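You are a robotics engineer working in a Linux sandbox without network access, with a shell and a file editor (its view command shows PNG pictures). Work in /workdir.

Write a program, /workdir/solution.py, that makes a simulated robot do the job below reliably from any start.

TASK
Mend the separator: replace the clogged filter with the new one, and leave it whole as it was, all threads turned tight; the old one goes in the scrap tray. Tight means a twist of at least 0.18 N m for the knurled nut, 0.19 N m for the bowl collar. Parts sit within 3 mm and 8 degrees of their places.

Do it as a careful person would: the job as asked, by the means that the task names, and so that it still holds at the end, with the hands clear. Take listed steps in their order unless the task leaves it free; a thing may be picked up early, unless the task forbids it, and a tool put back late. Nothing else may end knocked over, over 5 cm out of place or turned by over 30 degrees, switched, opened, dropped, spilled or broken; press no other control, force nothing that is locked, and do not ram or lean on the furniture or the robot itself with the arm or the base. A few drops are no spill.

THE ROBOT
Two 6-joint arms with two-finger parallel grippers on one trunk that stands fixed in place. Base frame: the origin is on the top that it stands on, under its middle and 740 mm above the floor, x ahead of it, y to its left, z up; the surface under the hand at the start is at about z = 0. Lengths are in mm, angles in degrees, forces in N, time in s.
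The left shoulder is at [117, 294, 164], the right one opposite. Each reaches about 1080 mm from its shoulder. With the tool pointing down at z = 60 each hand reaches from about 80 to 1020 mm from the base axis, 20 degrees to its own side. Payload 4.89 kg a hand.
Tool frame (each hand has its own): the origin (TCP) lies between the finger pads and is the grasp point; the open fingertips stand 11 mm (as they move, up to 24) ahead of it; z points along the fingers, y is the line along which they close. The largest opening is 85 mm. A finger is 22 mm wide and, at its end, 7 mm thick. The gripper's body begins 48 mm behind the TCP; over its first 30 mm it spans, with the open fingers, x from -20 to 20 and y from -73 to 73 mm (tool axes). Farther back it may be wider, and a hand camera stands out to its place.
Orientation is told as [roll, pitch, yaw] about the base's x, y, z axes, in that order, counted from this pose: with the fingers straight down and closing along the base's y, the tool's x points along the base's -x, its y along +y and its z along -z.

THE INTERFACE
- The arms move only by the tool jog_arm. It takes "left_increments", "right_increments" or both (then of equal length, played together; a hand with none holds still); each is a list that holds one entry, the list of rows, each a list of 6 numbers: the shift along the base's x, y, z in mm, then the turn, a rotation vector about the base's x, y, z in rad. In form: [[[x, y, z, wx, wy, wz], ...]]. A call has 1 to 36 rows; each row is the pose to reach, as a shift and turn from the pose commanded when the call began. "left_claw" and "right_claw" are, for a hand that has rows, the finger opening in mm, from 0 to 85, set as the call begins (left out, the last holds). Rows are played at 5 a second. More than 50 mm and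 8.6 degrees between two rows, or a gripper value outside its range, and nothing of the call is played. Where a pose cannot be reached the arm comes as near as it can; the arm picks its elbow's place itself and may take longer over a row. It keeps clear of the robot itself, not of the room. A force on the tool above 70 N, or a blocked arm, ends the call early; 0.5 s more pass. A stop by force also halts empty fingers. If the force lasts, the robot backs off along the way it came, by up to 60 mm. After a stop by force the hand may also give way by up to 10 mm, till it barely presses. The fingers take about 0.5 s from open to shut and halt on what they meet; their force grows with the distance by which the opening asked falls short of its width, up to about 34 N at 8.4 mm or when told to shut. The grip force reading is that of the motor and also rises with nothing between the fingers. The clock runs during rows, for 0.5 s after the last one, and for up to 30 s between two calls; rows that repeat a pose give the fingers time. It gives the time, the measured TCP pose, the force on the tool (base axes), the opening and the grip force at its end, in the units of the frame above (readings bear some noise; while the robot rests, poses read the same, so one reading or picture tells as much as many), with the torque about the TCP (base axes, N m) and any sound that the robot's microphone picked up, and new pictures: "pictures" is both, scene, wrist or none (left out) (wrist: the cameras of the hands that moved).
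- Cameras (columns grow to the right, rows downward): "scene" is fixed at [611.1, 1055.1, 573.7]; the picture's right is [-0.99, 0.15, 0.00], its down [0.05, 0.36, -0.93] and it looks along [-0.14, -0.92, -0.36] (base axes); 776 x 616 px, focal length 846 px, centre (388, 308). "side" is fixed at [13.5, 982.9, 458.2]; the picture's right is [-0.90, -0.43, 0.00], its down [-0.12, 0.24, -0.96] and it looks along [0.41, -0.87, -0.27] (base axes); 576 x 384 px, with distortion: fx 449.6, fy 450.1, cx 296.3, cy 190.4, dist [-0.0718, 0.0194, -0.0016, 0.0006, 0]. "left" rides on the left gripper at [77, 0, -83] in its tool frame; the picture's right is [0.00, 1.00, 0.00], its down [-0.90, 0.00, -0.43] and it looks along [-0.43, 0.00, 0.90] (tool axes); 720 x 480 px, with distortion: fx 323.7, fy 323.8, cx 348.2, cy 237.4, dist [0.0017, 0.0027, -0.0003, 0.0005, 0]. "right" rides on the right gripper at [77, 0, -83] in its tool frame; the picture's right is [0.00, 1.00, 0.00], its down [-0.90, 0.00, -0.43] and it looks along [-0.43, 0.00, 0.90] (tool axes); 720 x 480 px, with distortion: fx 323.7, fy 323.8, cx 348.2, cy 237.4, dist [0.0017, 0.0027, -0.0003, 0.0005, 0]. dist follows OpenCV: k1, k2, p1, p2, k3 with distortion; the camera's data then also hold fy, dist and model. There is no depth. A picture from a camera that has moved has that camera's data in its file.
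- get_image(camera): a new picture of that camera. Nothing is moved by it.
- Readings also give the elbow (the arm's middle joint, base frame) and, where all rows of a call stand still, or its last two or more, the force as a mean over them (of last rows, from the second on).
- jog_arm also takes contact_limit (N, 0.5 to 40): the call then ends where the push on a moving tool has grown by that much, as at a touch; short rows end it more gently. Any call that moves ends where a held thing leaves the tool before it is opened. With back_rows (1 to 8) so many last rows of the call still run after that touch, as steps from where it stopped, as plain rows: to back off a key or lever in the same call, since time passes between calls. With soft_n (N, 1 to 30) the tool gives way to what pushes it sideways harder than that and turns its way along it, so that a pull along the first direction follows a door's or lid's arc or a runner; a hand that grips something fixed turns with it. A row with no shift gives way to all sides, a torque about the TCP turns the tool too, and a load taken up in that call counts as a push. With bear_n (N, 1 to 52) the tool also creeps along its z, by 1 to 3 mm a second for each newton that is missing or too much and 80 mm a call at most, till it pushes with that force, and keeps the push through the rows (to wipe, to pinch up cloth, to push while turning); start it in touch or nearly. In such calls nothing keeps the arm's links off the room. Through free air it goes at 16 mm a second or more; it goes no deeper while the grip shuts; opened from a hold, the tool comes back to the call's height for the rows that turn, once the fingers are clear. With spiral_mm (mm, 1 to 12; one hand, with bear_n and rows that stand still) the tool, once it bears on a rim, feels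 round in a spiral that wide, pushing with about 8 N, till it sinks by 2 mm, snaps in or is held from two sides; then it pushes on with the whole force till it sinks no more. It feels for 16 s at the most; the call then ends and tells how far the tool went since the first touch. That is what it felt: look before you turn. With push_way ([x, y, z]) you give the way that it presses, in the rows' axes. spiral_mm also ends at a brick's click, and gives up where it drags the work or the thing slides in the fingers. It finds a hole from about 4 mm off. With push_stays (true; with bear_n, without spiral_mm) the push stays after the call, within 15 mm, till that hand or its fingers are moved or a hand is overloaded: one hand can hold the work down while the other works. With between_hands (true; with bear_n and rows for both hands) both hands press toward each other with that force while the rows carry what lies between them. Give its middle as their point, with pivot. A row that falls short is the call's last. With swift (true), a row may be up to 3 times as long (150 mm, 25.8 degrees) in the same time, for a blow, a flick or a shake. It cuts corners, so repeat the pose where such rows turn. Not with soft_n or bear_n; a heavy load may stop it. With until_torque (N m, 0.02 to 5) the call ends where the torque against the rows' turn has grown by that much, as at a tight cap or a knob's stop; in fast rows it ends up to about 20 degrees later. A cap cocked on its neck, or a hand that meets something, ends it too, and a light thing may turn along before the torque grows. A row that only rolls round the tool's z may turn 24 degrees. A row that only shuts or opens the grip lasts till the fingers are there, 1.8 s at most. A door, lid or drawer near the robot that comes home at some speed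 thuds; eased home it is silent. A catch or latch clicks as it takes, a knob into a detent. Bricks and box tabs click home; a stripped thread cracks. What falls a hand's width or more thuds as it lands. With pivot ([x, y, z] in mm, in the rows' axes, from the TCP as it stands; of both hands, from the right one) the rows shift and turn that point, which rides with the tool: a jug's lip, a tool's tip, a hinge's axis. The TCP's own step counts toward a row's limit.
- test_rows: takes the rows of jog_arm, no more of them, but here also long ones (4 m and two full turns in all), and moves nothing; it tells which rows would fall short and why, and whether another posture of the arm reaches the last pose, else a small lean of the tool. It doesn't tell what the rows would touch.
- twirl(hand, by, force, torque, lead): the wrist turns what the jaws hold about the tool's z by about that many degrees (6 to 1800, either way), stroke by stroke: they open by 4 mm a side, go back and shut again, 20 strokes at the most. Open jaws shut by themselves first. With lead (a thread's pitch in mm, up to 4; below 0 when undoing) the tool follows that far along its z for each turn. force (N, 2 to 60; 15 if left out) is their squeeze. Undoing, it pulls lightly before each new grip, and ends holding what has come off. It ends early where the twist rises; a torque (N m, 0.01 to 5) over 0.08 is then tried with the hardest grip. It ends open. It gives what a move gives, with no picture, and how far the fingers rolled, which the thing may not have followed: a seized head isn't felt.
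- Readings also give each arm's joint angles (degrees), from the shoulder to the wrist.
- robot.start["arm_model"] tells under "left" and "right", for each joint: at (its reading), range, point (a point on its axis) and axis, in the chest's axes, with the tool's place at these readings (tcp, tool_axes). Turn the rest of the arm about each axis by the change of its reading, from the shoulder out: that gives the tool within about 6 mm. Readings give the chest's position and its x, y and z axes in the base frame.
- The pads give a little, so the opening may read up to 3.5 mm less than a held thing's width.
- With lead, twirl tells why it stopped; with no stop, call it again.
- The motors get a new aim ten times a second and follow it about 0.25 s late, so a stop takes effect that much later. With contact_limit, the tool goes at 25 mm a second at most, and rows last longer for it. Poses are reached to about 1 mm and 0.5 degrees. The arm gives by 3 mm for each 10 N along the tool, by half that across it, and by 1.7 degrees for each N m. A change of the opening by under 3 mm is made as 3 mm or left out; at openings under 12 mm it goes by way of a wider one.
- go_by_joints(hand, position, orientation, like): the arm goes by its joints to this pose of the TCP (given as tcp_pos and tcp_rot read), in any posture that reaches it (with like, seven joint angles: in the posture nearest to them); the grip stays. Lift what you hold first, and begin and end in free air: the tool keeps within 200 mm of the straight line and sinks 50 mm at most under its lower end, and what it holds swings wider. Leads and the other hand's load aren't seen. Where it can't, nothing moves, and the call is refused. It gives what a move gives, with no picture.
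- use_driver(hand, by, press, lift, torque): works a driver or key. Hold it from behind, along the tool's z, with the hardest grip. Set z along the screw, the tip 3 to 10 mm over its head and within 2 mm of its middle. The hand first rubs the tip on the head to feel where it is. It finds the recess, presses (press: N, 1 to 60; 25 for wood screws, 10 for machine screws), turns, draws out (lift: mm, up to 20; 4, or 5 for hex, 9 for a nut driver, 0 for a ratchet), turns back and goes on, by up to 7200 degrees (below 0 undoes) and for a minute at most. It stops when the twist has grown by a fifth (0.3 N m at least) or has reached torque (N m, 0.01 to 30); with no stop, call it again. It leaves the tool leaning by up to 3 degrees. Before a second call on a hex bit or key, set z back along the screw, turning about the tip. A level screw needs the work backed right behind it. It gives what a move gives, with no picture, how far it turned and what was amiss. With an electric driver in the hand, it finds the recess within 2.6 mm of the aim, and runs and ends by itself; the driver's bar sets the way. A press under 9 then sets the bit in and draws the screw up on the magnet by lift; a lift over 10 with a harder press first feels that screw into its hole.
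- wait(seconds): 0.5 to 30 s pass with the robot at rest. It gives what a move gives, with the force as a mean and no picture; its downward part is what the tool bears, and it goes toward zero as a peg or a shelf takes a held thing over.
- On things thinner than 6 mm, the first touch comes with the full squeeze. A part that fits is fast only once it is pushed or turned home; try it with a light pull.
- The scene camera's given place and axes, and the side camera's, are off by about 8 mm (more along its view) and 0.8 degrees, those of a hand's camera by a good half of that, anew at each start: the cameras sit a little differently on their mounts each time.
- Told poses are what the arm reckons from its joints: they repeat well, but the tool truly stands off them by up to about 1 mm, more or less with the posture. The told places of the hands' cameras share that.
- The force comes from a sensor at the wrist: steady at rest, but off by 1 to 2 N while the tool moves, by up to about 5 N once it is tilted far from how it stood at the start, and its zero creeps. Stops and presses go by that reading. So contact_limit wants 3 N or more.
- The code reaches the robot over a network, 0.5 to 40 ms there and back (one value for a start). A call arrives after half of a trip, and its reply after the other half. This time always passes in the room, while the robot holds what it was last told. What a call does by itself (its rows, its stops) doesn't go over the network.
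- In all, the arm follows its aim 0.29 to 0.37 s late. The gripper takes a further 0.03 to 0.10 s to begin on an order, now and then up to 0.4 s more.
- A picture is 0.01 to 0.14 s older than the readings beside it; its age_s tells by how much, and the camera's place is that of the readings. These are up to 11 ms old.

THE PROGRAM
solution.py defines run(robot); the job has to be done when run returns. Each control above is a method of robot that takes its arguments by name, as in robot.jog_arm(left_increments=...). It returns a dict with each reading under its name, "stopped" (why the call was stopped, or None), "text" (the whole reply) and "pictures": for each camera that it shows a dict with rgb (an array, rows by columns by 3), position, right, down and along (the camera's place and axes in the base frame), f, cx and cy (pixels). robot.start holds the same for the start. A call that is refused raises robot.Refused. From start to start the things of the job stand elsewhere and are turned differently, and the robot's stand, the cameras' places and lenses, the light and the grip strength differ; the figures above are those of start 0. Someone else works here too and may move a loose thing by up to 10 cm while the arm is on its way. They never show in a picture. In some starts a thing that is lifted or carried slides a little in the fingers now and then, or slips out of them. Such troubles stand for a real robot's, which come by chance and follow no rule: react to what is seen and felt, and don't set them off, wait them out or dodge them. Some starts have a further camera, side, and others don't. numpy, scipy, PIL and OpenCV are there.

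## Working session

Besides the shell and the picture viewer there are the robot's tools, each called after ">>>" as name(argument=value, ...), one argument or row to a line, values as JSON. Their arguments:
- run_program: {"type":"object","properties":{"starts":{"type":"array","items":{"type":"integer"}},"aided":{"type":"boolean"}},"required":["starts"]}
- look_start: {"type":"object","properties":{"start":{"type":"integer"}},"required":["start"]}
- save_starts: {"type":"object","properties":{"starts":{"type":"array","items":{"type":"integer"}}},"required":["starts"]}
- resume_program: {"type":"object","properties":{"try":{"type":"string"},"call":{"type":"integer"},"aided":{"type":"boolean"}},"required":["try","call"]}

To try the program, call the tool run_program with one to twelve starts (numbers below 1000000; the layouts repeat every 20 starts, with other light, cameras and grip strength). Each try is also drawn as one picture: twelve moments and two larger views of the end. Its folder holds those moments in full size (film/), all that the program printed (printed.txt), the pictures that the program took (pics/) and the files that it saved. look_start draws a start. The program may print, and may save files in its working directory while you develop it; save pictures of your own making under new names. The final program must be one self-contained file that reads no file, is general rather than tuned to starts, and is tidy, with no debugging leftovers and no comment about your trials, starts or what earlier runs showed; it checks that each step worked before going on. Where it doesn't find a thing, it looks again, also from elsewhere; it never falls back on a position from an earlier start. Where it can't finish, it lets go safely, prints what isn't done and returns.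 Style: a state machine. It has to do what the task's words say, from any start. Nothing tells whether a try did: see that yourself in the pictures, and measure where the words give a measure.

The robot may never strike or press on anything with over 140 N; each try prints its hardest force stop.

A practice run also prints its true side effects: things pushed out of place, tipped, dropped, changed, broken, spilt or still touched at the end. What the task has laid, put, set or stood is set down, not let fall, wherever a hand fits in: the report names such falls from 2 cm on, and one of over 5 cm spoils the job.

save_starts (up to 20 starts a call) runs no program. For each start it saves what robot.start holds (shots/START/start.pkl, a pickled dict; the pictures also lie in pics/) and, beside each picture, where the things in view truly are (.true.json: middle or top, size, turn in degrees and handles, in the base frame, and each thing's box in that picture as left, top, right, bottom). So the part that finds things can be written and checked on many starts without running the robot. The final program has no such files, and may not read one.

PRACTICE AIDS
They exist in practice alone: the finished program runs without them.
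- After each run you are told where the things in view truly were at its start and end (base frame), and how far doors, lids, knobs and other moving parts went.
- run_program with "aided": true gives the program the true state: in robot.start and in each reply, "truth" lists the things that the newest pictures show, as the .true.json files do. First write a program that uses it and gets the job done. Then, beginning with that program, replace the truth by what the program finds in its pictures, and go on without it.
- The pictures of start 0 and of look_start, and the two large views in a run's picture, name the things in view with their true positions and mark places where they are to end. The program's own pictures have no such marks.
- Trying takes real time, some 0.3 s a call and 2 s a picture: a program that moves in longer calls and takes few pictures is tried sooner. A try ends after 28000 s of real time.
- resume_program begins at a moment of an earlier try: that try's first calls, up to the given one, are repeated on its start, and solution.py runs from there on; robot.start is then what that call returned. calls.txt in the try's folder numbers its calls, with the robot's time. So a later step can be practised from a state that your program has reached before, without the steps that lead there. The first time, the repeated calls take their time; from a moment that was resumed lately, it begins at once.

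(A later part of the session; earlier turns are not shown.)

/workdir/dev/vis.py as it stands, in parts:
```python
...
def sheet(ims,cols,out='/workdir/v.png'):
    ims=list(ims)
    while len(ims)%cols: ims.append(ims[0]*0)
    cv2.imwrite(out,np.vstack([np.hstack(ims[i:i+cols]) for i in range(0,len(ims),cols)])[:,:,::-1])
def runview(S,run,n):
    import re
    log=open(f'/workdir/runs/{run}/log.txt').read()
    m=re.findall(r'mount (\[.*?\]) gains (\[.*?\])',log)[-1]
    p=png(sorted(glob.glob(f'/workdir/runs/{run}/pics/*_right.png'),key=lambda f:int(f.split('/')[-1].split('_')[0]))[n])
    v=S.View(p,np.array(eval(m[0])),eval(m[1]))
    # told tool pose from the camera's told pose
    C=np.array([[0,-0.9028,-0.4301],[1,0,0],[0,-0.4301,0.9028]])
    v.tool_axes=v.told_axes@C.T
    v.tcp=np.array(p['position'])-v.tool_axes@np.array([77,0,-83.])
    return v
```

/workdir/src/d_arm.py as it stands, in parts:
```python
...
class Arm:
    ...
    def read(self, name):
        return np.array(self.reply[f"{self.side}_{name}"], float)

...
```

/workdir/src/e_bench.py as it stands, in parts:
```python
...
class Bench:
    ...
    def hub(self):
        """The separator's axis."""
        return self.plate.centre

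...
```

>>> run_program(
  starts=[0,1,2,3,4,5,7,8,10,13,15,17],
  aided=true,
)

```text
start 0: the program ran to its end; ended at 804 s after 480 calls; force stops 0; side effects: trap filter is still touched; picture: runs/017_start0/film.png
truly, at the start (base frame, mm): vane ring middle [290.0, 145.0, 72.0], turned -90.0 degrees; new filter middle [166.0, 42.0, 22.0], turned 57.0 degrees; baffle disc middle [290.0, 145.0, 108.0], turned -86.0 degrees; separator bowl middle [290.0, 145.0, 108.0], turned -90.0 degrees; knurled nut middle [290.0, 145.0, 119.0], turned -90.0 degrees; bowl collar middle [290.0, 145.0, 62.0], turned -90.0 degrees; clogged filter middle [290.0, 145.0, 90.0], turned -90.0 degrees; trap scrap top [251.0, -43.0, 12.0], turned 168.0 degrees; separator leaflet middle [551.0, 160.0, 133.0], turned -89.0 degrees; separator head middle [290.0, 145.0, 68.0], turned -90.0 degrees; scrap tray middle [251.0, -43.0, 19.0], turned 168.0 degrees; work board middle [290.0, 145.0, 4.0], turned -90.0 degrees
truly, at the end (base frame, mm): vane ring middle [289.0, 146.0, 72.0], turned -89.0 degrees; new filter middle [233.0, 214.0, 153.0], turned 62.0 degrees; baffle disc middle [191.0, 143.0, 13.0], turned -169.0 degrees; separator bowl middle [329.0, 305.0, 31.0], turned 159.0 degrees; knurled nut middle [391.0, 143.0, 14.0], turned -102.0 degrees; bowl collar middle [356.0, 333.0, 36.0], turned 136.0 degrees; clogged filter middle [247.0, -39.0, 26.0], turned -14.0 degrees; trap scrap top [251.0, -44.0, 12.0], turned 167.0 degrees; separator head middle [290.0, 145.0, 68.0], turned -90.0 degrees; work board middle [290.0, 145.0, 4.0], turned -90.0 degrees; scrap tray middle [251.0, -44.0, 19.0], turned 167.0 degrees; separator leaflet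 middle [551.0, 160.0, 133.0], turned -89.0 degrees
In remove_bowl: let go on purpose
In remove_nut: let go on purpose
In remove_baffle: let go on purpose
In scrap_filter: let go on purpose
In fit_filter: let go on purpose
In fit_filter: the separator is not to be seen
In fit_filter: the new filter does not go on
In back_off: the right arm cannot reach a pose
In back_off: the right arm cannot reach a pose
In back_off: the right arm cannot reach a pose
In back_off: the right arm cannot reach a pose
In back_off: the right arm cannot reach a pose
In back_off: the right arm cannot reach a pose
In back_off: the right arm cannot reach a pose
In back_off: the right arm cannot reach a pose
While letting go: the right arm cannot reach a pose
While letting go: the right arm cannot reach a pose
Not done: fit filter, fit baffle, fit nut, tighten nut, fit bowl, tighten collar, inspect

start 1: the program ran to its end; ended at 689 s after 337 calls; force stops 0; side effects: none; picture: runs/017_start1/film.png
truly, at the start (base frame, mm): vane ring middle [340.0, 95.0, 72.0], turned -90.0 degrees; new filter middle [240.0, -83.0, 22.0], turned 150.0 degrees; baffle disc middle [340.0, 95.0, 108.0], turned -86.0 degrees; separator bowl middle [340.0, 95.0, 108.0], turned -90.0 degrees; knurled nut middle [340.0, 95.0, 119.0], turned -90.0 degrees; bowl collar middle [340.0, 95.0, 62.0], turned -90.0 degrees; clogged filter middle [340.0, 95.0, 90.0], turned -90.0 degrees; trap scrap top [400.0, -125.0, 12.0], turned -90.0 degrees; separator leaflet middle [603.0, 78.0, 133.0], turned -91.0 degrees; scrap tray middle [400.0, -125.0, 19.0], turned -90.0 degrees; separator head middle [340.0, 95.0, 68.0], turned -90.0 degrees; work board middle [340.0, 95.0, 4.0], turned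 -90.0 degrees
truly, at the end (base frame, mm): vane ring middle [339.0, 95.0, 72.0], turned -90.0 degrees; new filter middle [240.0, -83.0, 22.0], turned 150.0 degrees; baffle disc middle [339.0, 95.0, 109.0], turned -86.0 degrees; separator bowl middle [253.0, 19.0, 43.0], turned -52.0 degrees; knurled nut middle [378.0, 109.0, 36.0], turned -153.0 degrees; bowl collar middle [266.0, 20.0, 26.0], turned -159.0 degrees; clogged filter middle [339.0, 95.0, 90.0], turned -90.0 degrees; trap scrap top [400.0, -125.0, 12.0], turned -90.0 degrees; separator head middle [339.0, 95.0, 68.0], turned -90.0 degrees; work board middle [340.0, 95.0, 4.0], turned -90.0 degrees; separator leaflet middle [603.0, 78.0, 133.0], turned -91.0 degrees; scrap tray middle [400.0, -125.0, 19.0], turned -90.0 degrees
In remove_bowl: let go on purpose
In remove_bowl: the bowl is not to be found
In remove_bowl: the bowl is not to be found
In remove_nut: let go on purpose
In remove_nut: there is no room for the knurled nut
In back_off: there is no room for the knurled nut
In back_off: there is no room for the knurled nut
In back_off: there is no room for the knurled nut
In back_off: there is no room for the knurled nut
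In back_off: there is no room for the knurled nut
In back_off: there is no room for the knurled nut
In back_off: there is no room for the knurled nut
While letting go: there is no room for the knurled nut
Not done: remove nut, remove baffle, scrap filter, fit filter, fit baffle, fit nut, tighten nut, fit bowl, tighten collar, inspect

start 2: the program ran to its end; ended at 1184 s after 597 calls; force stops 0; side effects: none; picture: runs/017_start2/film.png
truly, at the start (base frame, mm): vane ring middle [340.0, 95.0, 72.0], turned -90.0 degrees; new filter middle [281.0, -63.0, 22.0], turned 60.0 degrees; baffle disc middle [340.0, 95.0, 108.0], turned -86.0 degrees; separator bowl middle [340.0, 95.0, 108.0], turned -90.0 degrees; knurled nut middle [340.0, 95.0, 119.0], turned -90.0 degrees; bowl collar middle [340.0, 95.0, 62.0], turned -90.0 degrees; clogged filter middle [340.0, 95.0, 90.0], turned -90.0 degrees; trap scrap top [400.0, -125.0, 12.0], turned -90.0 degrees; separator leaflet middle [600.0, 95.0, 133.0], turned -90.0 degrees; scrap tray middle [400.0, -125.0, 19.0], turned -90.0 degrees; separator head middle [340.0, 95.0, 68.0], turned -90.0 degrees
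truly, at the end (base frame, mm): vane ring middle [339.0, 95.0, 72.0], turned -100.0 degrees; new filter middle [339.0, 95.0, 90.0], turned 109.0 degrees; baffle disc middle [339.0, 95.0, 108.0], turned -132.0 degrees; separator bowl middle [297.0, -13.0, 54.0], turned -90.0 degrees; knurled nut middle [339.0, 95.0, 119.0], turned 4.0 degrees; bowl collar middle [297.0, -13.0, 18.0], turned 30.0 degrees; clogged filter middle [401.0, -126.0, 26.0], turned -96.0 degrees; trap scrap top [400.0, -125.0, 12.0], turned -90.0 degrees; separator head middle [339.0, 95.0, 68.0], turned -90.0 degrees; work board middle [340.0, 95.0, 4.0], turned -90.0 degrees; scrap tray middle [400.0, -125.0, 19.0], turned -90.0 degrees; separator leaflet middle [600.0, 95.0, 133.0], turned -90.0 degrees
In scrap_filter: let go on purpose
In fit_filter: let go on purpose
The knurled nut is tight at 0.34 N m.
In fit_bowl: let go on purpose
In fit_bowl: the bowl is not to be found
In fit_bowl: the bowl is not to be found

start 3: the program ran to its end; ended at 745 s after 392 calls; force stops 0; side effects: none; picture: runs/017_start3/film.png
truly, at the start (base frame, mm): vane ring middle [390.0, 145.0, 72.0], turned -90.0 degrees; new filter middle [236.0, -40.0, 18.0], turned 125.0 degrees; baffle disc middle [390.0, 145.0, 108.0], turned -85.0 degrees; separator bowl middle [390.0, 145.0, 108.0], turned -90.0 degrees; knurled nut middle [390.0, 145.0, 119.0], turned -90.0 degrees; bowl collar middle [390.0, 145.0, 62.0], turned -90.0 degrees; clogged filter middle [390.0, 145.0, 90.0], turned -90.0 degrees; trap scrap top [450.0, -75.0, 12.0], turned -90.0 degrees; separator leaflet middle [653.0, 172.0, 133.0], turned -90.0 degrees; scrap tray middle [450.0, -75.0, 19.0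], turned -90.0 degrees; separator head middle [390.0, 145.0, 68.0], turned -90.0 degrees; work board middle [390.0, 145.0, 4.0], turned -90.0 degrees
truly, at the end (base frame, mm): vane ring middle [390.0, 146.0, 72.0], turned -90.0 degrees; new filter middle [390.0, 145.0, 90.0], turned 126.0 degrees; baffle disc middle [389.0, 145.0, 109.0], turned 174.0 degrees; separator bowl middle [391.0, 304.0, 54.0], turned -90.0 degrees; knurled nut middle [543.0, 34.0, 10.0], turned 171.0 degrees; bowl collar middle [391.0, 304.0, 18.0], turned 33.0 degrees; clogged filter middle [451.0, -76.0, 26.0], turned -91.0 degrees; trap scrap top [450.0, -75.0, 12.0], turned -90.0 degrees; separator leaflet middle [653.0, 172.0, 133.0], turned -90.0 degrees; scrap tray middle [450.0, -75.0, 19.0], turned -90.0 degrees; separator head middle [389.0, 145.0, 68.0], turned -90.0 degrees; work board middle [390.0, 145.0, 4.0], turned -90.0 degrees
In remove_nut: let go on purpose
In remove_nut: the hand has no room at the knurled nut
In remove_nut: the knurled nut is not to be found
In remove_baffle: let go on purpose
In fit_baffle: the separator is not to be seen
In fit_nut: the knurled nut is not to be found
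In fit_nut: the knurled nut is not to be found

start 4: the program ran to its end; ended at 910 s after 477 calls; force stops 0; side effects: none; picture: runs/017_start4/film.png
truly, at the start (base frame, mm): vane ring middle [340.0, 95.0, 72.0], turned -90.0 degrees; new filter middle [207.0, 8.0, 22.0], turned -142.0 degrees; baffle disc middle [340.0, 95.0, 108.0], turned -86.0 degrees; separator bowl middle [340.0, 95.0, 108.0], turned -90.0 degrees; knurled nut middle [340.0, 95.0, 119.0], turned -90.0 degrees; bowl collar middle [340.0, 95.0, 62.0], turned -90.0 degrees; clogged filter middle [340.0, 95.0, 90.0], turned -90.0 degrees; trap scrap top [400.0, -125.0, 12.0], turned -90.0 degrees; scrap tray middle [400.0, -125.0, 19.0], turned -90.0 degrees; separator leaflet middle [600.0, 95.0, 133.0], turned -90.0 degrees; separator head middle [340.0, 95.0, 68.0], turned -90.0 degrees; work board middle [340.0, 95.0, 4.0], turned -90.0 degrees
truly, at the end (base frame, mm): vane ring middle [338.0, 96.0, 72.0], turned -89.0 degrees; new filter middle [493.0, 184.0, 17.0], turned 75.0 degrees; baffle disc middle [240.0, 96.0, 13.0], turned -80.0 degrees; separator bowl middle [336.0, 256.0, 54.0], turned -89.0 degrees; knurled nut middle [440.0, 96.0, 14.0], turned -104.0 degrees; bowl collar middle [336.0, 256.0, 18.0], turned 31.0 degrees; clogged filter middle [401.0, -126.0, 26.0], turned -90.0 degrees; trap scrap top [400.0, -125.0, 12.0], turned -90.0 degrees; separator leaflet middle [600.0, 95.0, 133.0], turned -90.0 degrees; separator head middle [338.0, 95.0, 68.0], turned -89.0 degrees; work board middle [340.0, 95.0, 4.0], turned -90.0 degrees; scrap tray middle [400.0, -125.0, 19.0], turned -90.0 degrees
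In remove_bowl: let go on purpose
In remove_bowl: the bowl is not to be found
In remove_nut: let go on purpose
In remove_baffle: let go on purpose
In scrap_filter: let go on purpose
In fit_filter: let go on purpose
In fit_filter: the hand has no room at the new filter
In fit_filter: the new filter is not to be found

start 5: the program ran to its end; ended at 806 s after 393 calls; force stops 0; side effects: none; picture: runs/017_start5/film.png
truly, at the start (base frame, mm): vane ring middle [390.0, 45.0, 72.0], turned -90.0 degrees; new filter middle [297.0, -14.0, 22.0], turned 140.0 degrees; baffle disc middle [390.0, 45.0, 108.0], turned -86.0 degrees; separator bowl middle [390.0, 45.0, 108.0], turned -90.0 degrees; knurled nut middle [390.0, 45.0, 119.0], turned -90.0 degrees; bowl collar middle [390.0, 45.0, 62.0], turned -90.0 degrees; clogged filter middle [390.0, 45.0, 90.0], turned -90.0 degrees; trap scrap top [450.0, -175.0, 12.0], turned -90.0 degrees; separator leaflet middle [649.0, 57.0, 133.0], turned -89.0 degrees; scrap tray middle [450.0, -175.0, 19.0], turned -90.0 degrees
truly, at the end (base frame, mm): vane ring middle [389.0, 45.0, 72.0], turned -90.0 degrees; new filter middle [297.0, -14.0, 22.0], turned 140.0 degrees; baffle disc middle [315.0, 69.0, 24.0], turned 92.0 degrees; separator bowl middle [367.0, -88.0, 31.0], turned 23.0 degrees; knurled nut middle [368.0, -98.0, 26.0], turned 48.0 degrees; bowl collar middle [368.0, -57.0, 36.0], turned -3.0 degrees; clogged filter middle [389.0, 45.0, 90.0], turned -90.0 degrees; trap scrap top [450.0, -175.0, 12.0], turned -90.0 degrees; separator head middle [389.0, 45.0, 68.0], turned -90.0 degrees; work board middle [390.0, 45.0, 4.0], turned -90.0 degrees; scrap tray middle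 [450.0, -175.0, 19.0], turned -90.0 degrees; separator leaflet middle [649.0, 57.0, 133.0], turned -89.0 degrees
In remove_bowl: let go on purpose
In remove_bowl: the hand has no room at the bowl
In remove_bowl: the bowl is not to be found
In remove_nut: let go on purpose
In remove_nut: the hand has no room at the knurled nut
In remove_nut: the hand has no room at the knurled nut
In remove_baffle: let go on purpose
In remove_baffle: the right arm cannot reach a pose
In back_off: the right arm cannot reach a pose
In back_off: the right arm cannot reach a pose
In back_off: the right arm cannot reach a pose
In back_off: the right arm cannot reach a pose
In back_off: the right arm cannot reach a pose
While letting go: the right arm cannot reach a pose
While letting go: the right arm cannot reach a pose
Not done: remove baffle, scrap filter, fit filter, fit baffle, fit nut, tighten nut, fit bowl, tighten collar, inspect

start 7: the program ran to its end; ended at 1205 s after 699 calls; force stops 0; side effects: trap clogged on the floor; trap clogged was dropped, not set down; picture: runs/017_start7/film.png
truly, at the start (base frame, mm): vane ring middle [290.0, 45.0, 72.0], turned -90.0 degrees; new filter middle [192.0, 33.0, 22.0], turned 151.0 degrees; baffle disc middle [290.0, 45.0, 108.0], turned -86.0 degrees; separator bowl middle [290.0, 45.0, 108.0], turned -90.0 degrees; knurled nut middle [290.0, 45.0, 119.0], turned -90.0 degrees; bowl collar middle [290.0, 45.0, 62.0], turned -90.0 degrees; clogged filter middle [290.0, 45.0, 90.0], turned -90.0 degrees; trap scrap top [350.0, -175.0, 12.0], turned -90.0 degrees; separator leaflet middle [556.0, 58.0, 133.0], turned -91.0 degrees; scrap tray middle [350.0, -175.0, 19.0], turned -90.0 degrees;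 separator head middle [290.0, 45.0, 68.0], turned -90.0 degrees; work board middle [290.0, 45.0, 4.0], turned -90.0 degrees
truly, at the end (base frame, mm): vane ring middle [290.0, 45.0, 72.0], turned -90.0 degrees; new filter middle [183.0, 32.0, 22.0], turned 153.0 degrees; baffle disc middle [391.0, 105.0, 13.0], turned -4.0 degrees; separator bowl middle [369.0, 33.0, 38.0], turned -134.0 degrees; knurled nut middle [184.0, 96.0, 14.0], turned 0.0 degrees; bowl collar middle [374.0, 27.0, 35.0], turned 107.0 degrees; trap scrap top [350.0, -175.0, 12.0], turned -90.0 degrees; separator head middle [290.0, 45.0, 68.0], turned -90.0 degrees; work board middle [290.0, 45.0, 4.0], turned -90.0 degrees; scrap tray middle [350.0, -175.0, 19.0], turned -90.0 degrees; separator leaflet middle [556.0, 58.0, 133.0], turned -91.0 degrees
In remove_bowl: let go on purpose
In remove_bowl: the bowl is not to be found
In remove_bowl: the bowl is not to be found
In remove_baffle: let go on purpose
In scrap_filter: let go on purpose
In scrap_filter: the clogged filter is not to be found
In scrap_filter: the clogged filter is not to be found
In fit_filter: let go on purpose
In fit_filter: the separator is not to be seen
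In fit_filter: the new filter does not go on

start 8: the program ran to its end; ended at 755 s after 390 calls; force stops 0; side effects: none; picture: runs/017_start8/film.png
truly, at the start (base frame, mm): vane ring middle [390.0, 95.0, 72.0], turned -90.0 degrees; new filter middle [252.0, -84.0, 22.0], turned 27.0 degrees; baffle disc middle [390.0, 95.0, 108.0], turned -86.0 degrees; separator bowl middle [390.0, 95.0, 108.0], turned -90.0 degrees; knurled nut middle [390.0, 95.0, 119.0], turned -90.0 degrees; bowl collar middle [390.0, 95.0, 62.0], turned -90.0 degrees; clogged filter middle [390.0, 95.0, 90.0], turned -90.0 degrees; trap scrap top [393.0, -76.0, 12.0], turned -164.0 degrees; separator leaflet middle [648.0, 107.0, 133.0], turned -90.0 degrees; scrap tray middle [393.0, -76.0, 19.0], turned -164.0 degrees; separator head middle [390.0, 95.0, 68.0], turned -90.0 degrees; work board middle [390.0, 95.0, 4.0], turned -90.0 degrees
truly, at the end (base frame, mm): vane ring middle [389.0, 94.0, 72.0], turned -90.0 degrees; new filter middle [541.0, 33.0, 14.0], turned 0.0 degrees; baffle disc middle [288.0, 96.0, 13.0], turned -86.0 degrees; separator bowl middle [392.0, 256.0, 54.0], turned -88.0 degrees; knurled nut middle [540.0, 266.0, 10.0], turned -76.0 degrees; bowl collar middle [392.0, 257.0, 18.0], turned 32.0 degrees; clogged filter middle [392.0, -76.0, 26.0], turned -90.0 degrees; trap scrap top [393.0, -76.0, 12.0], turned -164.0 degrees; separator leaflet middle [648.0, 107.0, 133.0], turned -90.0 degrees; separator head middle [389.0, 95.0, 68.0], turned -90.0 degrees; work board middle [390.0, 95.0, 4.0], turned -90.0 degrees; scrap tray middle [393.0, -76.0, 19.0], turned -164.0 degrees
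In remove_bowl: let go on purpose
In remove_nut: let go on purpose
In remove_nut: the hand has no room at the knurled nut
In remove_nut: the knurled nut is not to be found
In fit_filter: let go on purpose
In fit_filter: the hand has no room at the new filter
In fit_filter: the new filter is not to be found

start 10: the program ran to its end; ended at 1068 s after 518 calls; force stops 0; side effects: none; picture: runs/017_start10/film.png
truly, at the start (base frame, mm): vane ring middle [390.0, 95.0, 72.0], turned -90.0 degrees; new filter middle [235.0, -36.0, 17.0], turned -73.0 degrees; baffle disc middle [390.0, 95.0, 108.0], turned -85.0 degrees; separator bowl middle [390.0, 95.0, 108.0], turned -90.0 degrees; knurled nut middle [390.0, 95.0, 119.0], turned -90.0 degrees; bowl collar middle [390.0, 95.0, 62.0], turned -90.0 degrees; clogged filter middle [390.0, 95.0, 90.0], turned -90.0 degrees; trap scrap top [401.0, -56.0, 12.0], turned 169.0 degrees; separator leaflet middle [648.0, 58.0, 133.0], turned -91.0 degrees; separator head middle [390.0, 95.0, 68.0], turned -90.0 degrees; work board middle [390.0, 95.0, 4.0], turned -90.0 degrees; scrap tray middle [401.0, -56.0, 19.0], turned 169.0 degrees
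truly, at the end (base frame, mm): vane ring middle [389.0, 95.0, 72.0], turned -93.0 degrees; new filter middle [389.0, 94.0, 90.0], turned -94.0 degrees; baffle disc middle [390.0, 95.0, 108.0], turned 150.0 degrees; separator bowl middle [390.0, 95.0, 107.0], turned -90.0 degrees; knurled nut middle [390.0, 94.0, 119.0], turned 11.0 degrees; bowl collar middle [390.0, 94.0, 61.0], turned -29.0 degrees; clogged filter middle [402.0, -56.0, 26.0], turned -85.0 degrees; trap scrap top [401.0, -56.0, 12.0], turned 169.0 degrees; separator head middle [390.0, 94.0, 68.0], turned -90.0 degrees; work board middle [390.0, 95.0, 4.0], turned -90.0 degrees; scrap tray middle [401.0, -56.0, 19.0], turned 169.0 degrees; separator leaflet middle [648.0, 58.0, 133.0], turned -91.0 degrees
In remove_nut: let go on purpose
In remove_baffle: let go on purpose
In scrap_filter: let go on purpose
The knurled nut is tight at 0.33 N m.
The bowl collar is tight at 0.57 N m.
The separator is mended and the clogged filter is in the scrap tray.

start 13: the program ran to its end; ended at 789 s after 437 calls; force stops 0; side effects: trap clogged was dropped, not set down; picture: runs/017_start13/film.png
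truly, at the start (base frame, mm): vane ring middle [340.0, 95.0, 72.0], turned -90.0 degrees; new filter middle [239.0, -124.0, 22.0], turned 157.0 degrees; baffle disc middle [340.0, 95.0, 108.0], turned -86.0 degrees; separator bowl middle [340.0, 95.0, 108.0], turned -90.0 degrees; knurled nut middle [340.0, 95.0, 119.0], turned -90.0 degrees; bowl collar middle [340.0, 95.0, 62.0], turned -90.0 degrees; clogged filter middle [340.0, 95.0, 90.0], turned -90.0 degrees; trap scrap top [338.0, -85.0, 12.0], turned 102.0 degrees; separator leaflet middle [603.0, 64.0, 133.0], turned -92.0 degrees; scrap tray middle [338.0, -85.0, 19.0], turned 102.0 degrees; separator head middle [340.0, 95.0, 68.0], turned -90.0 degrees; work board middle [340.0, 95.0, 4.0], turned -90.0 degrees
truly, at the end (base frame, mm): vane ring middle [341.0, 95.0, 72.0], turned -90.0 degrees; new filter middle [240.0, 35.0, 22.0], turned -74.0 degrees; baffle disc middle [240.0, 96.0, 13.0], turned -20.0 degrees; separator bowl middle [344.0, 256.0, 54.0], turned -76.0 degrees; knurled nut middle [439.0, 95.0, 22.0], turned 45.0 degrees; bowl collar middle [344.0, 256.0, 18.0], turned 59.0 degrees; clogged filter middle [502.0, 243.0, 13.0], turned -2.0 degrees; trap scrap top [339.0, -86.0, 12.0], turned 102.0 degrees; scrap tray middle [339.0, -86.0, 19.0], turned 102.0 degrees; separator head middle [340.0, 95.0, 68.0], turned -90.0 degrees; work board middle [340.0, 95.0, 4.0], turned -90.0 degrees; separator leaflet middle [603.0, 64.0, 133.0], turned -92.0 degrees
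In remove_bowl: let go on purpose
In remove_nut: let go on purpose
In remove_baffle: let go on purpose
In scrap_filter: let go on purpose
In scrap_filter: the hand has no room at the clogged filter
In scrap_filter: the clogged filter is not to be found
In fit_filter: let go on purpose
In fit_filter: the right arm cannot reach a pose
In back_off: the right arm cannot reach a pose
In back_off: the right arm cannot reach a pose
In back_off: the right arm cannot reach a pose
In back_off: the right arm cannot reach a pose
In back_off: the right arm cannot reach a pose
In back_off: the right arm cannot reach a pose
In back_off: the right arm cannot reach a pose
While letting go: the right arm cannot reach a pose
While letting go: the right arm cannot reach a pose
Not done: fit filter, fit baffle, fit nut, tighten nut, fit bowl, tighten collar, inspect

start 15: the program ran to its end; ended at 1778 s after 981 calls; force stops 0; side effects: none; picture: runs/017_start15/film.png
truly, at the start (base frame, mm): vane ring middle [390.0, 45.0, 72.0], turned -90.0 degrees; new filter middle [286.0, -51.0, 22.0], turned 47.0 degrees; baffle disc middle [390.0, 45.0, 108.0], turned -86.0 degrees; separator bowl middle [390.0, 45.0, 108.0], turned -90.0 degrees; knurled nut middle [390.0, 45.0, 119.0], turned -90.0 degrees; bowl collar middle [390.0, 45.0, 62.0], turned -90.0 degrees; clogged filter middle [390.0, 45.0, 90.0], turned -90.0 degrees; trap scrap top [450.0, -175.0, 12.0], turned -90.0 degrees; separator leaflet middle [645.0, 30.0, 133.0], turned -89.0 degrees; scrap tray middle [450.0, -175.0, 19.0], turned -90.0 degrees; separator head middle [390.0, 45.0, 68.0], turned -90.0 degrees; work board middle [390.0, 45.0, 4.0], turned -90.0 degrees
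truly, at the end (base frame, mm): vane ring middle [391.0, 43.0, 72.0], turned -92.0 degrees; new filter middle [390.0, 44.0, 90.0], turned 64.0 degrees; baffle disc middle [391.0, 43.0, 108.0], turned -105.0 degrees; separator bowl middle [390.0, 43.0, 107.0], turned -135.0 degrees; knurled nut middle [390.0, 43.0, 119.0], turned 169.0 degrees; bowl collar middle [390.0, 43.0, 61.0], turned -68.0 degrees; clogged filter middle [471.0, -159.0, 26.0], turned -59.0 degrees; trap scrap top [476.0, -167.0, 12.0], turned -62.0 degrees; separator head middle [390.0, 43.0, 68.0], turned -90.0 degrees; work board middle [391.0, 45.0, 4.0], turned -90.0 degrees; separator leaflet middle [645.0, 30.0, 133.0], turned -89.0 degrees; scrap tray middle [476.0, -167.0, 19.0], turned -62.0 degrees
In remove_bowl: let go on purpose
In remove_nut: let go on purpose
In remove_baffle: let go on purpose
In remove_baffle: the baffle disc is not to be found
In remove_baffle: the baffle disc is not to be found
In fit_filter: let go on purpose
In fit_baffle: the baffle disc is not to be found
The knurled nut is tight at 0.40 N m.
The bowl collar is tight at 0.49 N m.
The separator is mended and the clogged filter is in the scrap tray.

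start 17: the program ran to its end; ended at 1964 s after 1032 calls; force stops 0; side effects: trap scrap is still touched; picture: runs/017_start17/film.png
truly, at the start (base frame, mm): vane ring middle [390.0, 45.0, 72.0], turned -90.0 degrees; new filter middle [335.0, -134.0, 22.0], turned 95.0 degrees; baffle disc middle [390.0, 45.0, 108.0], turned -86.0 degrees; separator bowl middle [390.0, 45.0, 108.0], turned -90.0 degrees; knurled nut middle [390.0, 45.0, 119.0], turned -90.0 degrees; bowl collar middle [390.0, 45.0, 62.0], turned -90.0 degrees; clogged filter middle [390.0, 45.0, 90.0], turned -90.0 degrees; trap scrap top [450.0, -175.0, 12.0], turned -90.0 degrees; separator leaflet middle [650.0, 45.0, 133.0], turned -90.0 degrees; scrap tray middle [450.0, -175.0, 19.0], turned -90.0 degrees; separator head middle [390.0, 45.0, 68.0], turned -90.0 degrees; work board middle [390.0, 45.0, 4.0], turned -90.0 degrees
truly, at the end (base frame, mm): vane ring middle [390.0, 45.0, 72.0], turned -90.0 degrees; new filter middle [288.0, -54.0, 22.0], turned 45.0 degrees; baffle disc middle [125.0, 334.0, 16.0], turned -33.0 degrees; separator bowl middle [396.0, 196.0, 31.0], turned 161.0 degrees; knurled nut middle [289.0, 48.0, 14.0], turned 117.0 degrees; bowl collar middle [398.0, 158.0, 36.0], turned 3.0 degrees; clogged filter middle [412.0, -94.0, 21.0], turned 141.0 degrees; trap scrap top [307.0, -117.0, 55.0], turned -91.0 degrees; scrap tray middle [312.0, -117.0, 51.0], turned -91.0 degrees; separator head middle [390.0, 45.0, 68.0], turned -90.0 degrees; work board middle [390.0, 45.0, 4.0], turned -90.0 degrees; separator leaflet middle [695.0, 45.0, 133.0], turned -90.0 degrees
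In remove_bowl: let go on purpose
In remove_bowl: the bowl is not to be found
In remove_bowl: the bowl is not to be found
In remove_nut: let go on purpose
In remove_baffle: let go on purpose
In remove_baffle: the baffle disc is not to be found
In remove_baffle: the baffle disc is not to be found
In scrap_filter: let go on purpose
In fit_filter: let go on purpose
In fit_filter: there is no room for the new filter
In back_off: there is no room for the new filter
In back_off: there is no room for the new filter
In back_off: there is no room for the new filter
In back_off: there is no room for the new filter
In back_off: there is no room for the new filter
While letting go: there is no room for the new filter
Not done: fit filter, fit baffle, fit nut, tighten nut, fit bowl, tighten collar, inspect
```

```bash
cd /workdir && cat > dev/dr.py <<'E'
import sys,re,glob
for f in sorted(glob.glob(f'/workdir/runs/{sys.argv[1]}_*/log.txt'),key=lambda f:int(re.findall(r'start(\d+)',f)[0])):
    L=open(f).read().split('\n'); hub=[float(x) for x in re.search(r'calibrate.*?\[(.*?)\]',' '.join(L))[1].split()]
    for i,l in enumerate(L):
        m=re.search(r'DROP (.*?) \[(.*)\]',l)
        if not m: continue
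        name={'bowl':'separator bowl'}.get(m[1],m[1]); t=None; out=[]
        for k in L[i+1:]:
            if 'DROP' in k or ('==' in k and k.split()[2] not in ('find_dropped','back_off') and out and out[0]!=k.split()[2]): break
            if '==' in k and k.split()[2] not in ('find_dropped','back_off') and not out: out.append(k.split()[2])
            if 'TROUBLE' in k and len(out)<3: out.append(k.split('TROUBLE')[1][:34])
            q=re.search(r'T '+name+r' \(\[(.*?)\], (\S+)\)',k)
            if q and t is None: c=eval(q[1]); t=(round(c[0]-hub[0]),round(c[1]-hub[1]),c[2],q[2])
        print(f.split('/')[-2][4:],l.split()[0],m[1][:7],m[2],'->',t,*out[1:])
E
python3 dev/dr.py 017
```

```text
start0 78/9 bowl -129.   -69.1 -> (-130, -3, 31.0, '97')
start0 212/23 knurled -66.4  33.1 -> (-104, 22, 14.0, '180')
start0 252/33 baffle   66.6 -39.3 -> (96, -48, 13.0, '180')
start0 292/43 clogged 31.  56.3 -> (39, 99, 21.0, '90')
start0 346/58 new fil   8.3 -18.5 -> (41, -68, 36.0, '180')  the separator is not to be seen  the new filter does not go on
start1 78/9 bowl -17.1 -21.1 -> (-87, -76, 44.0, '138')  the bowl is not to be found  the bowl is not to be found
start1 312/69 knurled 3.5 2.3 -> (38, 15, 36.0, '127')  there is no room for the knurled   there is no room for the knurled 
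start2 169/21 clogged -22.8  -8.6 -> (-136, -70, 22.0, '0')
start2 214/33 new fil  11.8 -80.6 -> (-2, -99, 21.0, '90')
start2 412/68 bowl  -45.5 -113.2 -> (-43, -108, 54.0, '0')  the bowl is not to be found  the bowl is not to be found
start3 135/13 knurled  28.1 -32.4 -> (152, -111, 10.0, '161')  the hand has no room at the knurl  the knurled nut is not to be foun
start3 202/33 baffle   0.6 13.  -> (-56, 165, 13.0, '0')
start4 78/9 bowl -28.2 100.4 -> (-23, 110, 54.0, '0')  the bowl is not to be found
start4 256/50 knurled  28.3 -10.3 -> (70, -12, 14.0, '0')
start4 296/60 baffle  -70.6 -13.8 -> (-74, -16, 13.0, '0')
start4 336/70 clogged 28.9 49.3 -> (22, 43, 36.0, '0')
start4 381/82 new fil 58.8 35.4 -> (153, 89, 17.0, '110')  the hand has no room at the new f  the new filter is not to be found
start5 78/9 bowl  -6.1 -55.4 -> (-23, -133, 32.0, '98')  the hand has no room at the bowl  the bowl is not to be found
start5 317/71 knurled  0.1 -0.  -> (-22, -143, 26.0, '60')  the hand has no room at the knurl  the hand has no room at the knurl
start5 360/82 baffle  -80.6 -42.2 -> (-75, 24, 24.0, '90')  the right arm cannot reach a pose  the right arm cannot reach a pose
start7 76/8 bowl 5.6 0.6 -> (78, -12, 38.0, '119')  the bowl is not to be found  the bowl is not to be found
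start7 326/74 baffle  -57.6 -47.7 -> (-62, -44, 22.0, '47')
start7 368/84 clogged 36.2 75.  -> (60, 1104, -727.0, '90')  the clogged filter is not to be f  the clogged filter is not to be f
start7 574/123 new fil -72.3  33.3 -> (-74, 32, 22.0, '0')  the separator is not to be seen  the new filter does not go on
start8 78/9 bowl -18.  115.7 -> (-23, 118, 54.0, '0')
start8 190/30 knurled  5.1 23.5 -> (150, 171, 10.0, '22')  the hand has no room at the knurl  the knurled nut is not to be foun
start8 294/60 new fil 2.1 5.5 -> (151, -62, 14.0, '90')  the hand has no room at the new f  the new filter is not to be found
start10 135/13 knurled  -2.7 -21.8 -> (81, -108, 14.0, '0')
start10 175/23 baffle   -7.5 -11.6 -> (19, 56, 27.0, '180')
start10 215/33 clogged -8.9 64.7 -> (-26, 72, 36.0, '0')
start13 76/8 bowl 105.   24.1 -> (103, 23, 54.0, '0')
start13 188/29 knurled -55.1   4.4 -> (-46, 6, 36.0, '90')
start13 245/44 baffle  -24.7  12.8 -> (-76, 32, 13.0, '0')
start13 285/54 clogged  5.  18.6 -> (162, 148, 13.0, '90')  the hand has no room at the clogg  the clogged filter is not to be f
start13 387/81 new fil -20.5 -96.2 -> (9, -99, 21.0, '90')  the right arm cannot reach a pose  the right arm cannot reach a pose
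start15 78/9 bowl -56.8 -63.4 -> (-68, -79, 61.0, '36')
start15 224/42 knurled   9.9 -24.8 -> (85, -108, 14.0, '180')
start15 264/52 baffle  55.5 61.3 -> (89, 61, 13.0, '180')  the baffle disc is not to be foun  the baffle disc is not to be foun
start15 448/98 new fil 0.7 0.1 -> (57, -154, 21.0, '90')
start17 76/8 bowl 18.8 82.  -> (6, 150, 31.0, '97')  the bowl is not to be found  the bowl is not to be found
start17 305/70 knurled 36.6 38.1 -> (40, 37, 28.0, '0')
start17 347/80 baffle  -25.   25.9 -> (-265, 289, 16.0, '90')  the baffle disc is not to be foun  the baffle disc is not to be foun
start17 520/124 clogged 12.7 70.6 -> (31, 73, 36.0, '0')
start17 576/139 new fil 96.7 -8.8 -> (66, -156, 21.0, '90')  there is no room for the new filt  there is no room for the new filt
```

```bash
cd /workdir && sed -n '/DROP knurled/,/== remove_baffle/p' runs/017_start3/log.txt | cut -c1-170 | head -30; cat > dev/pv.py <<'E'
# pv.py cols size run:index[:u,v,half] ...
from vis import *
cols,size=int(sys.argv[1]),int(sys.argv[2]); ims=[]
for a in sys.argv[3:]:
    q=a.split(':'); run=q[0].replace('s','_start')
    f=sorted(glob.glob(f'/workdir/runs/{run}/pics/*_right.png'),key=lambda f:int(f.split('/')[-1].split('_')[0]))[int(q[1])]
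    im=cv2.imread(f)[:,:,::-1]
    u,v,h=map(float,q[2].split(',')) if len(q)>2 else (350,200,200)
    k=size/(2*h); im=cv2.warpAffine(im,np.float32([[k,0,size/2-k*u],[0,k,size/2-k*v]]),(size,size),flags=cv2.INTER_AREA if k<1 else cv2.INTER_CUBIC)
    cv2.putText(im,':'.join(q[:2]),(4,14),0,.5,(255,255,0),1); ims.append(im)
sheet(ims,cols)
E
for s in 3 4 8 13; do grep -h -B1 "no room at" runs/017_start$s/log.txt | grep examine | cut -c1-150; done; cd dev; python3 pv.py 4 300 017s3:17 017s3:18 017s4:86 017s4:87 017s8:34 017s8:35 017s8:64 017s8:65 017s13:58 017s13:59 017s0:37:350,200,70 017s0:27:350,200,70
```

```text
135/13    DROP knurled nut [ 28.1 -32.4]
136/13    ! 308.3  heard: thud [387.7, 146.6, 163.4] [0.9, -0.3, -0.2] 41.6
136/13 == find_dropped 308.3
141/14    T knurled nut ([543.0, 34.0, 10.0], 161) yaw 171.0 tcp [390.0, 145.1, 175.9]
143/15    on_stem (knurled nut) -> None 
143/15 == remove_nut 322.0
148/17    examine (knurled nut [542.   34.   14.5]) -> None 
153/19    examine (knurled nut [544.   36.   14.5]) -> None 
162/22    examine (knurled nut [540.   36.   14.5]) -> P([541.   33.5   5.1] t19.0 ax[18.6  0.3] s0.83) 
162/22    TROUBLE the hand has no room at the knurled nut
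162/22 == back_off 351.9
164/22 == remove_nut 355.7
167/23    examine (knurled nut [543.2  33.5  11.2]) -> None 
172/25    examine (knurled nut [542.   34.   14.5]) -> None 
177/27    examine (knurled nut [544.   36.   14.5]) -> None 
182/29    examine (knurled nut [540.   36.   14.5]) -> None 
187/31    examine (knurled nut [540.   38.   14.5]) -> None 
187/31    TROUBLE the knurled nut is not to be found
187/31 == back_off 399.2
189/31    SKIP knurled nut [543.0, 34.0, 10.0] 161 171.0
194/32 == remove_baffle 404.9
162/22    examine (knurled nut [540.   36.   14.5]) -> P([541.   33.5   5.1] t19.0 ax[18.6  0.3] s0.83) 
397/87    examine (new filter [488.  180.   22.5]) -> P([504.8 182.5  12.7] t70.7 ax[-54.    3.1] s0.96) 
218/40    examine (knurled nut [536.  266.   14.5]) -> P([537.3 265.3   5.2] t22.2 ax[21.6 -0.1] s0.86) 
310/65    examine (new filter [536.   32.   22.5]) -> P([541.4  18.3  12.3] t89.4 ax[-0.3 57.3] s0.89) 
301/59    examine (clogged filter [494.  244.   22.5]) -> P([502.7 256.6  14.9] t88.8 ax[ -2.5 -57.2] s0.81) 
```

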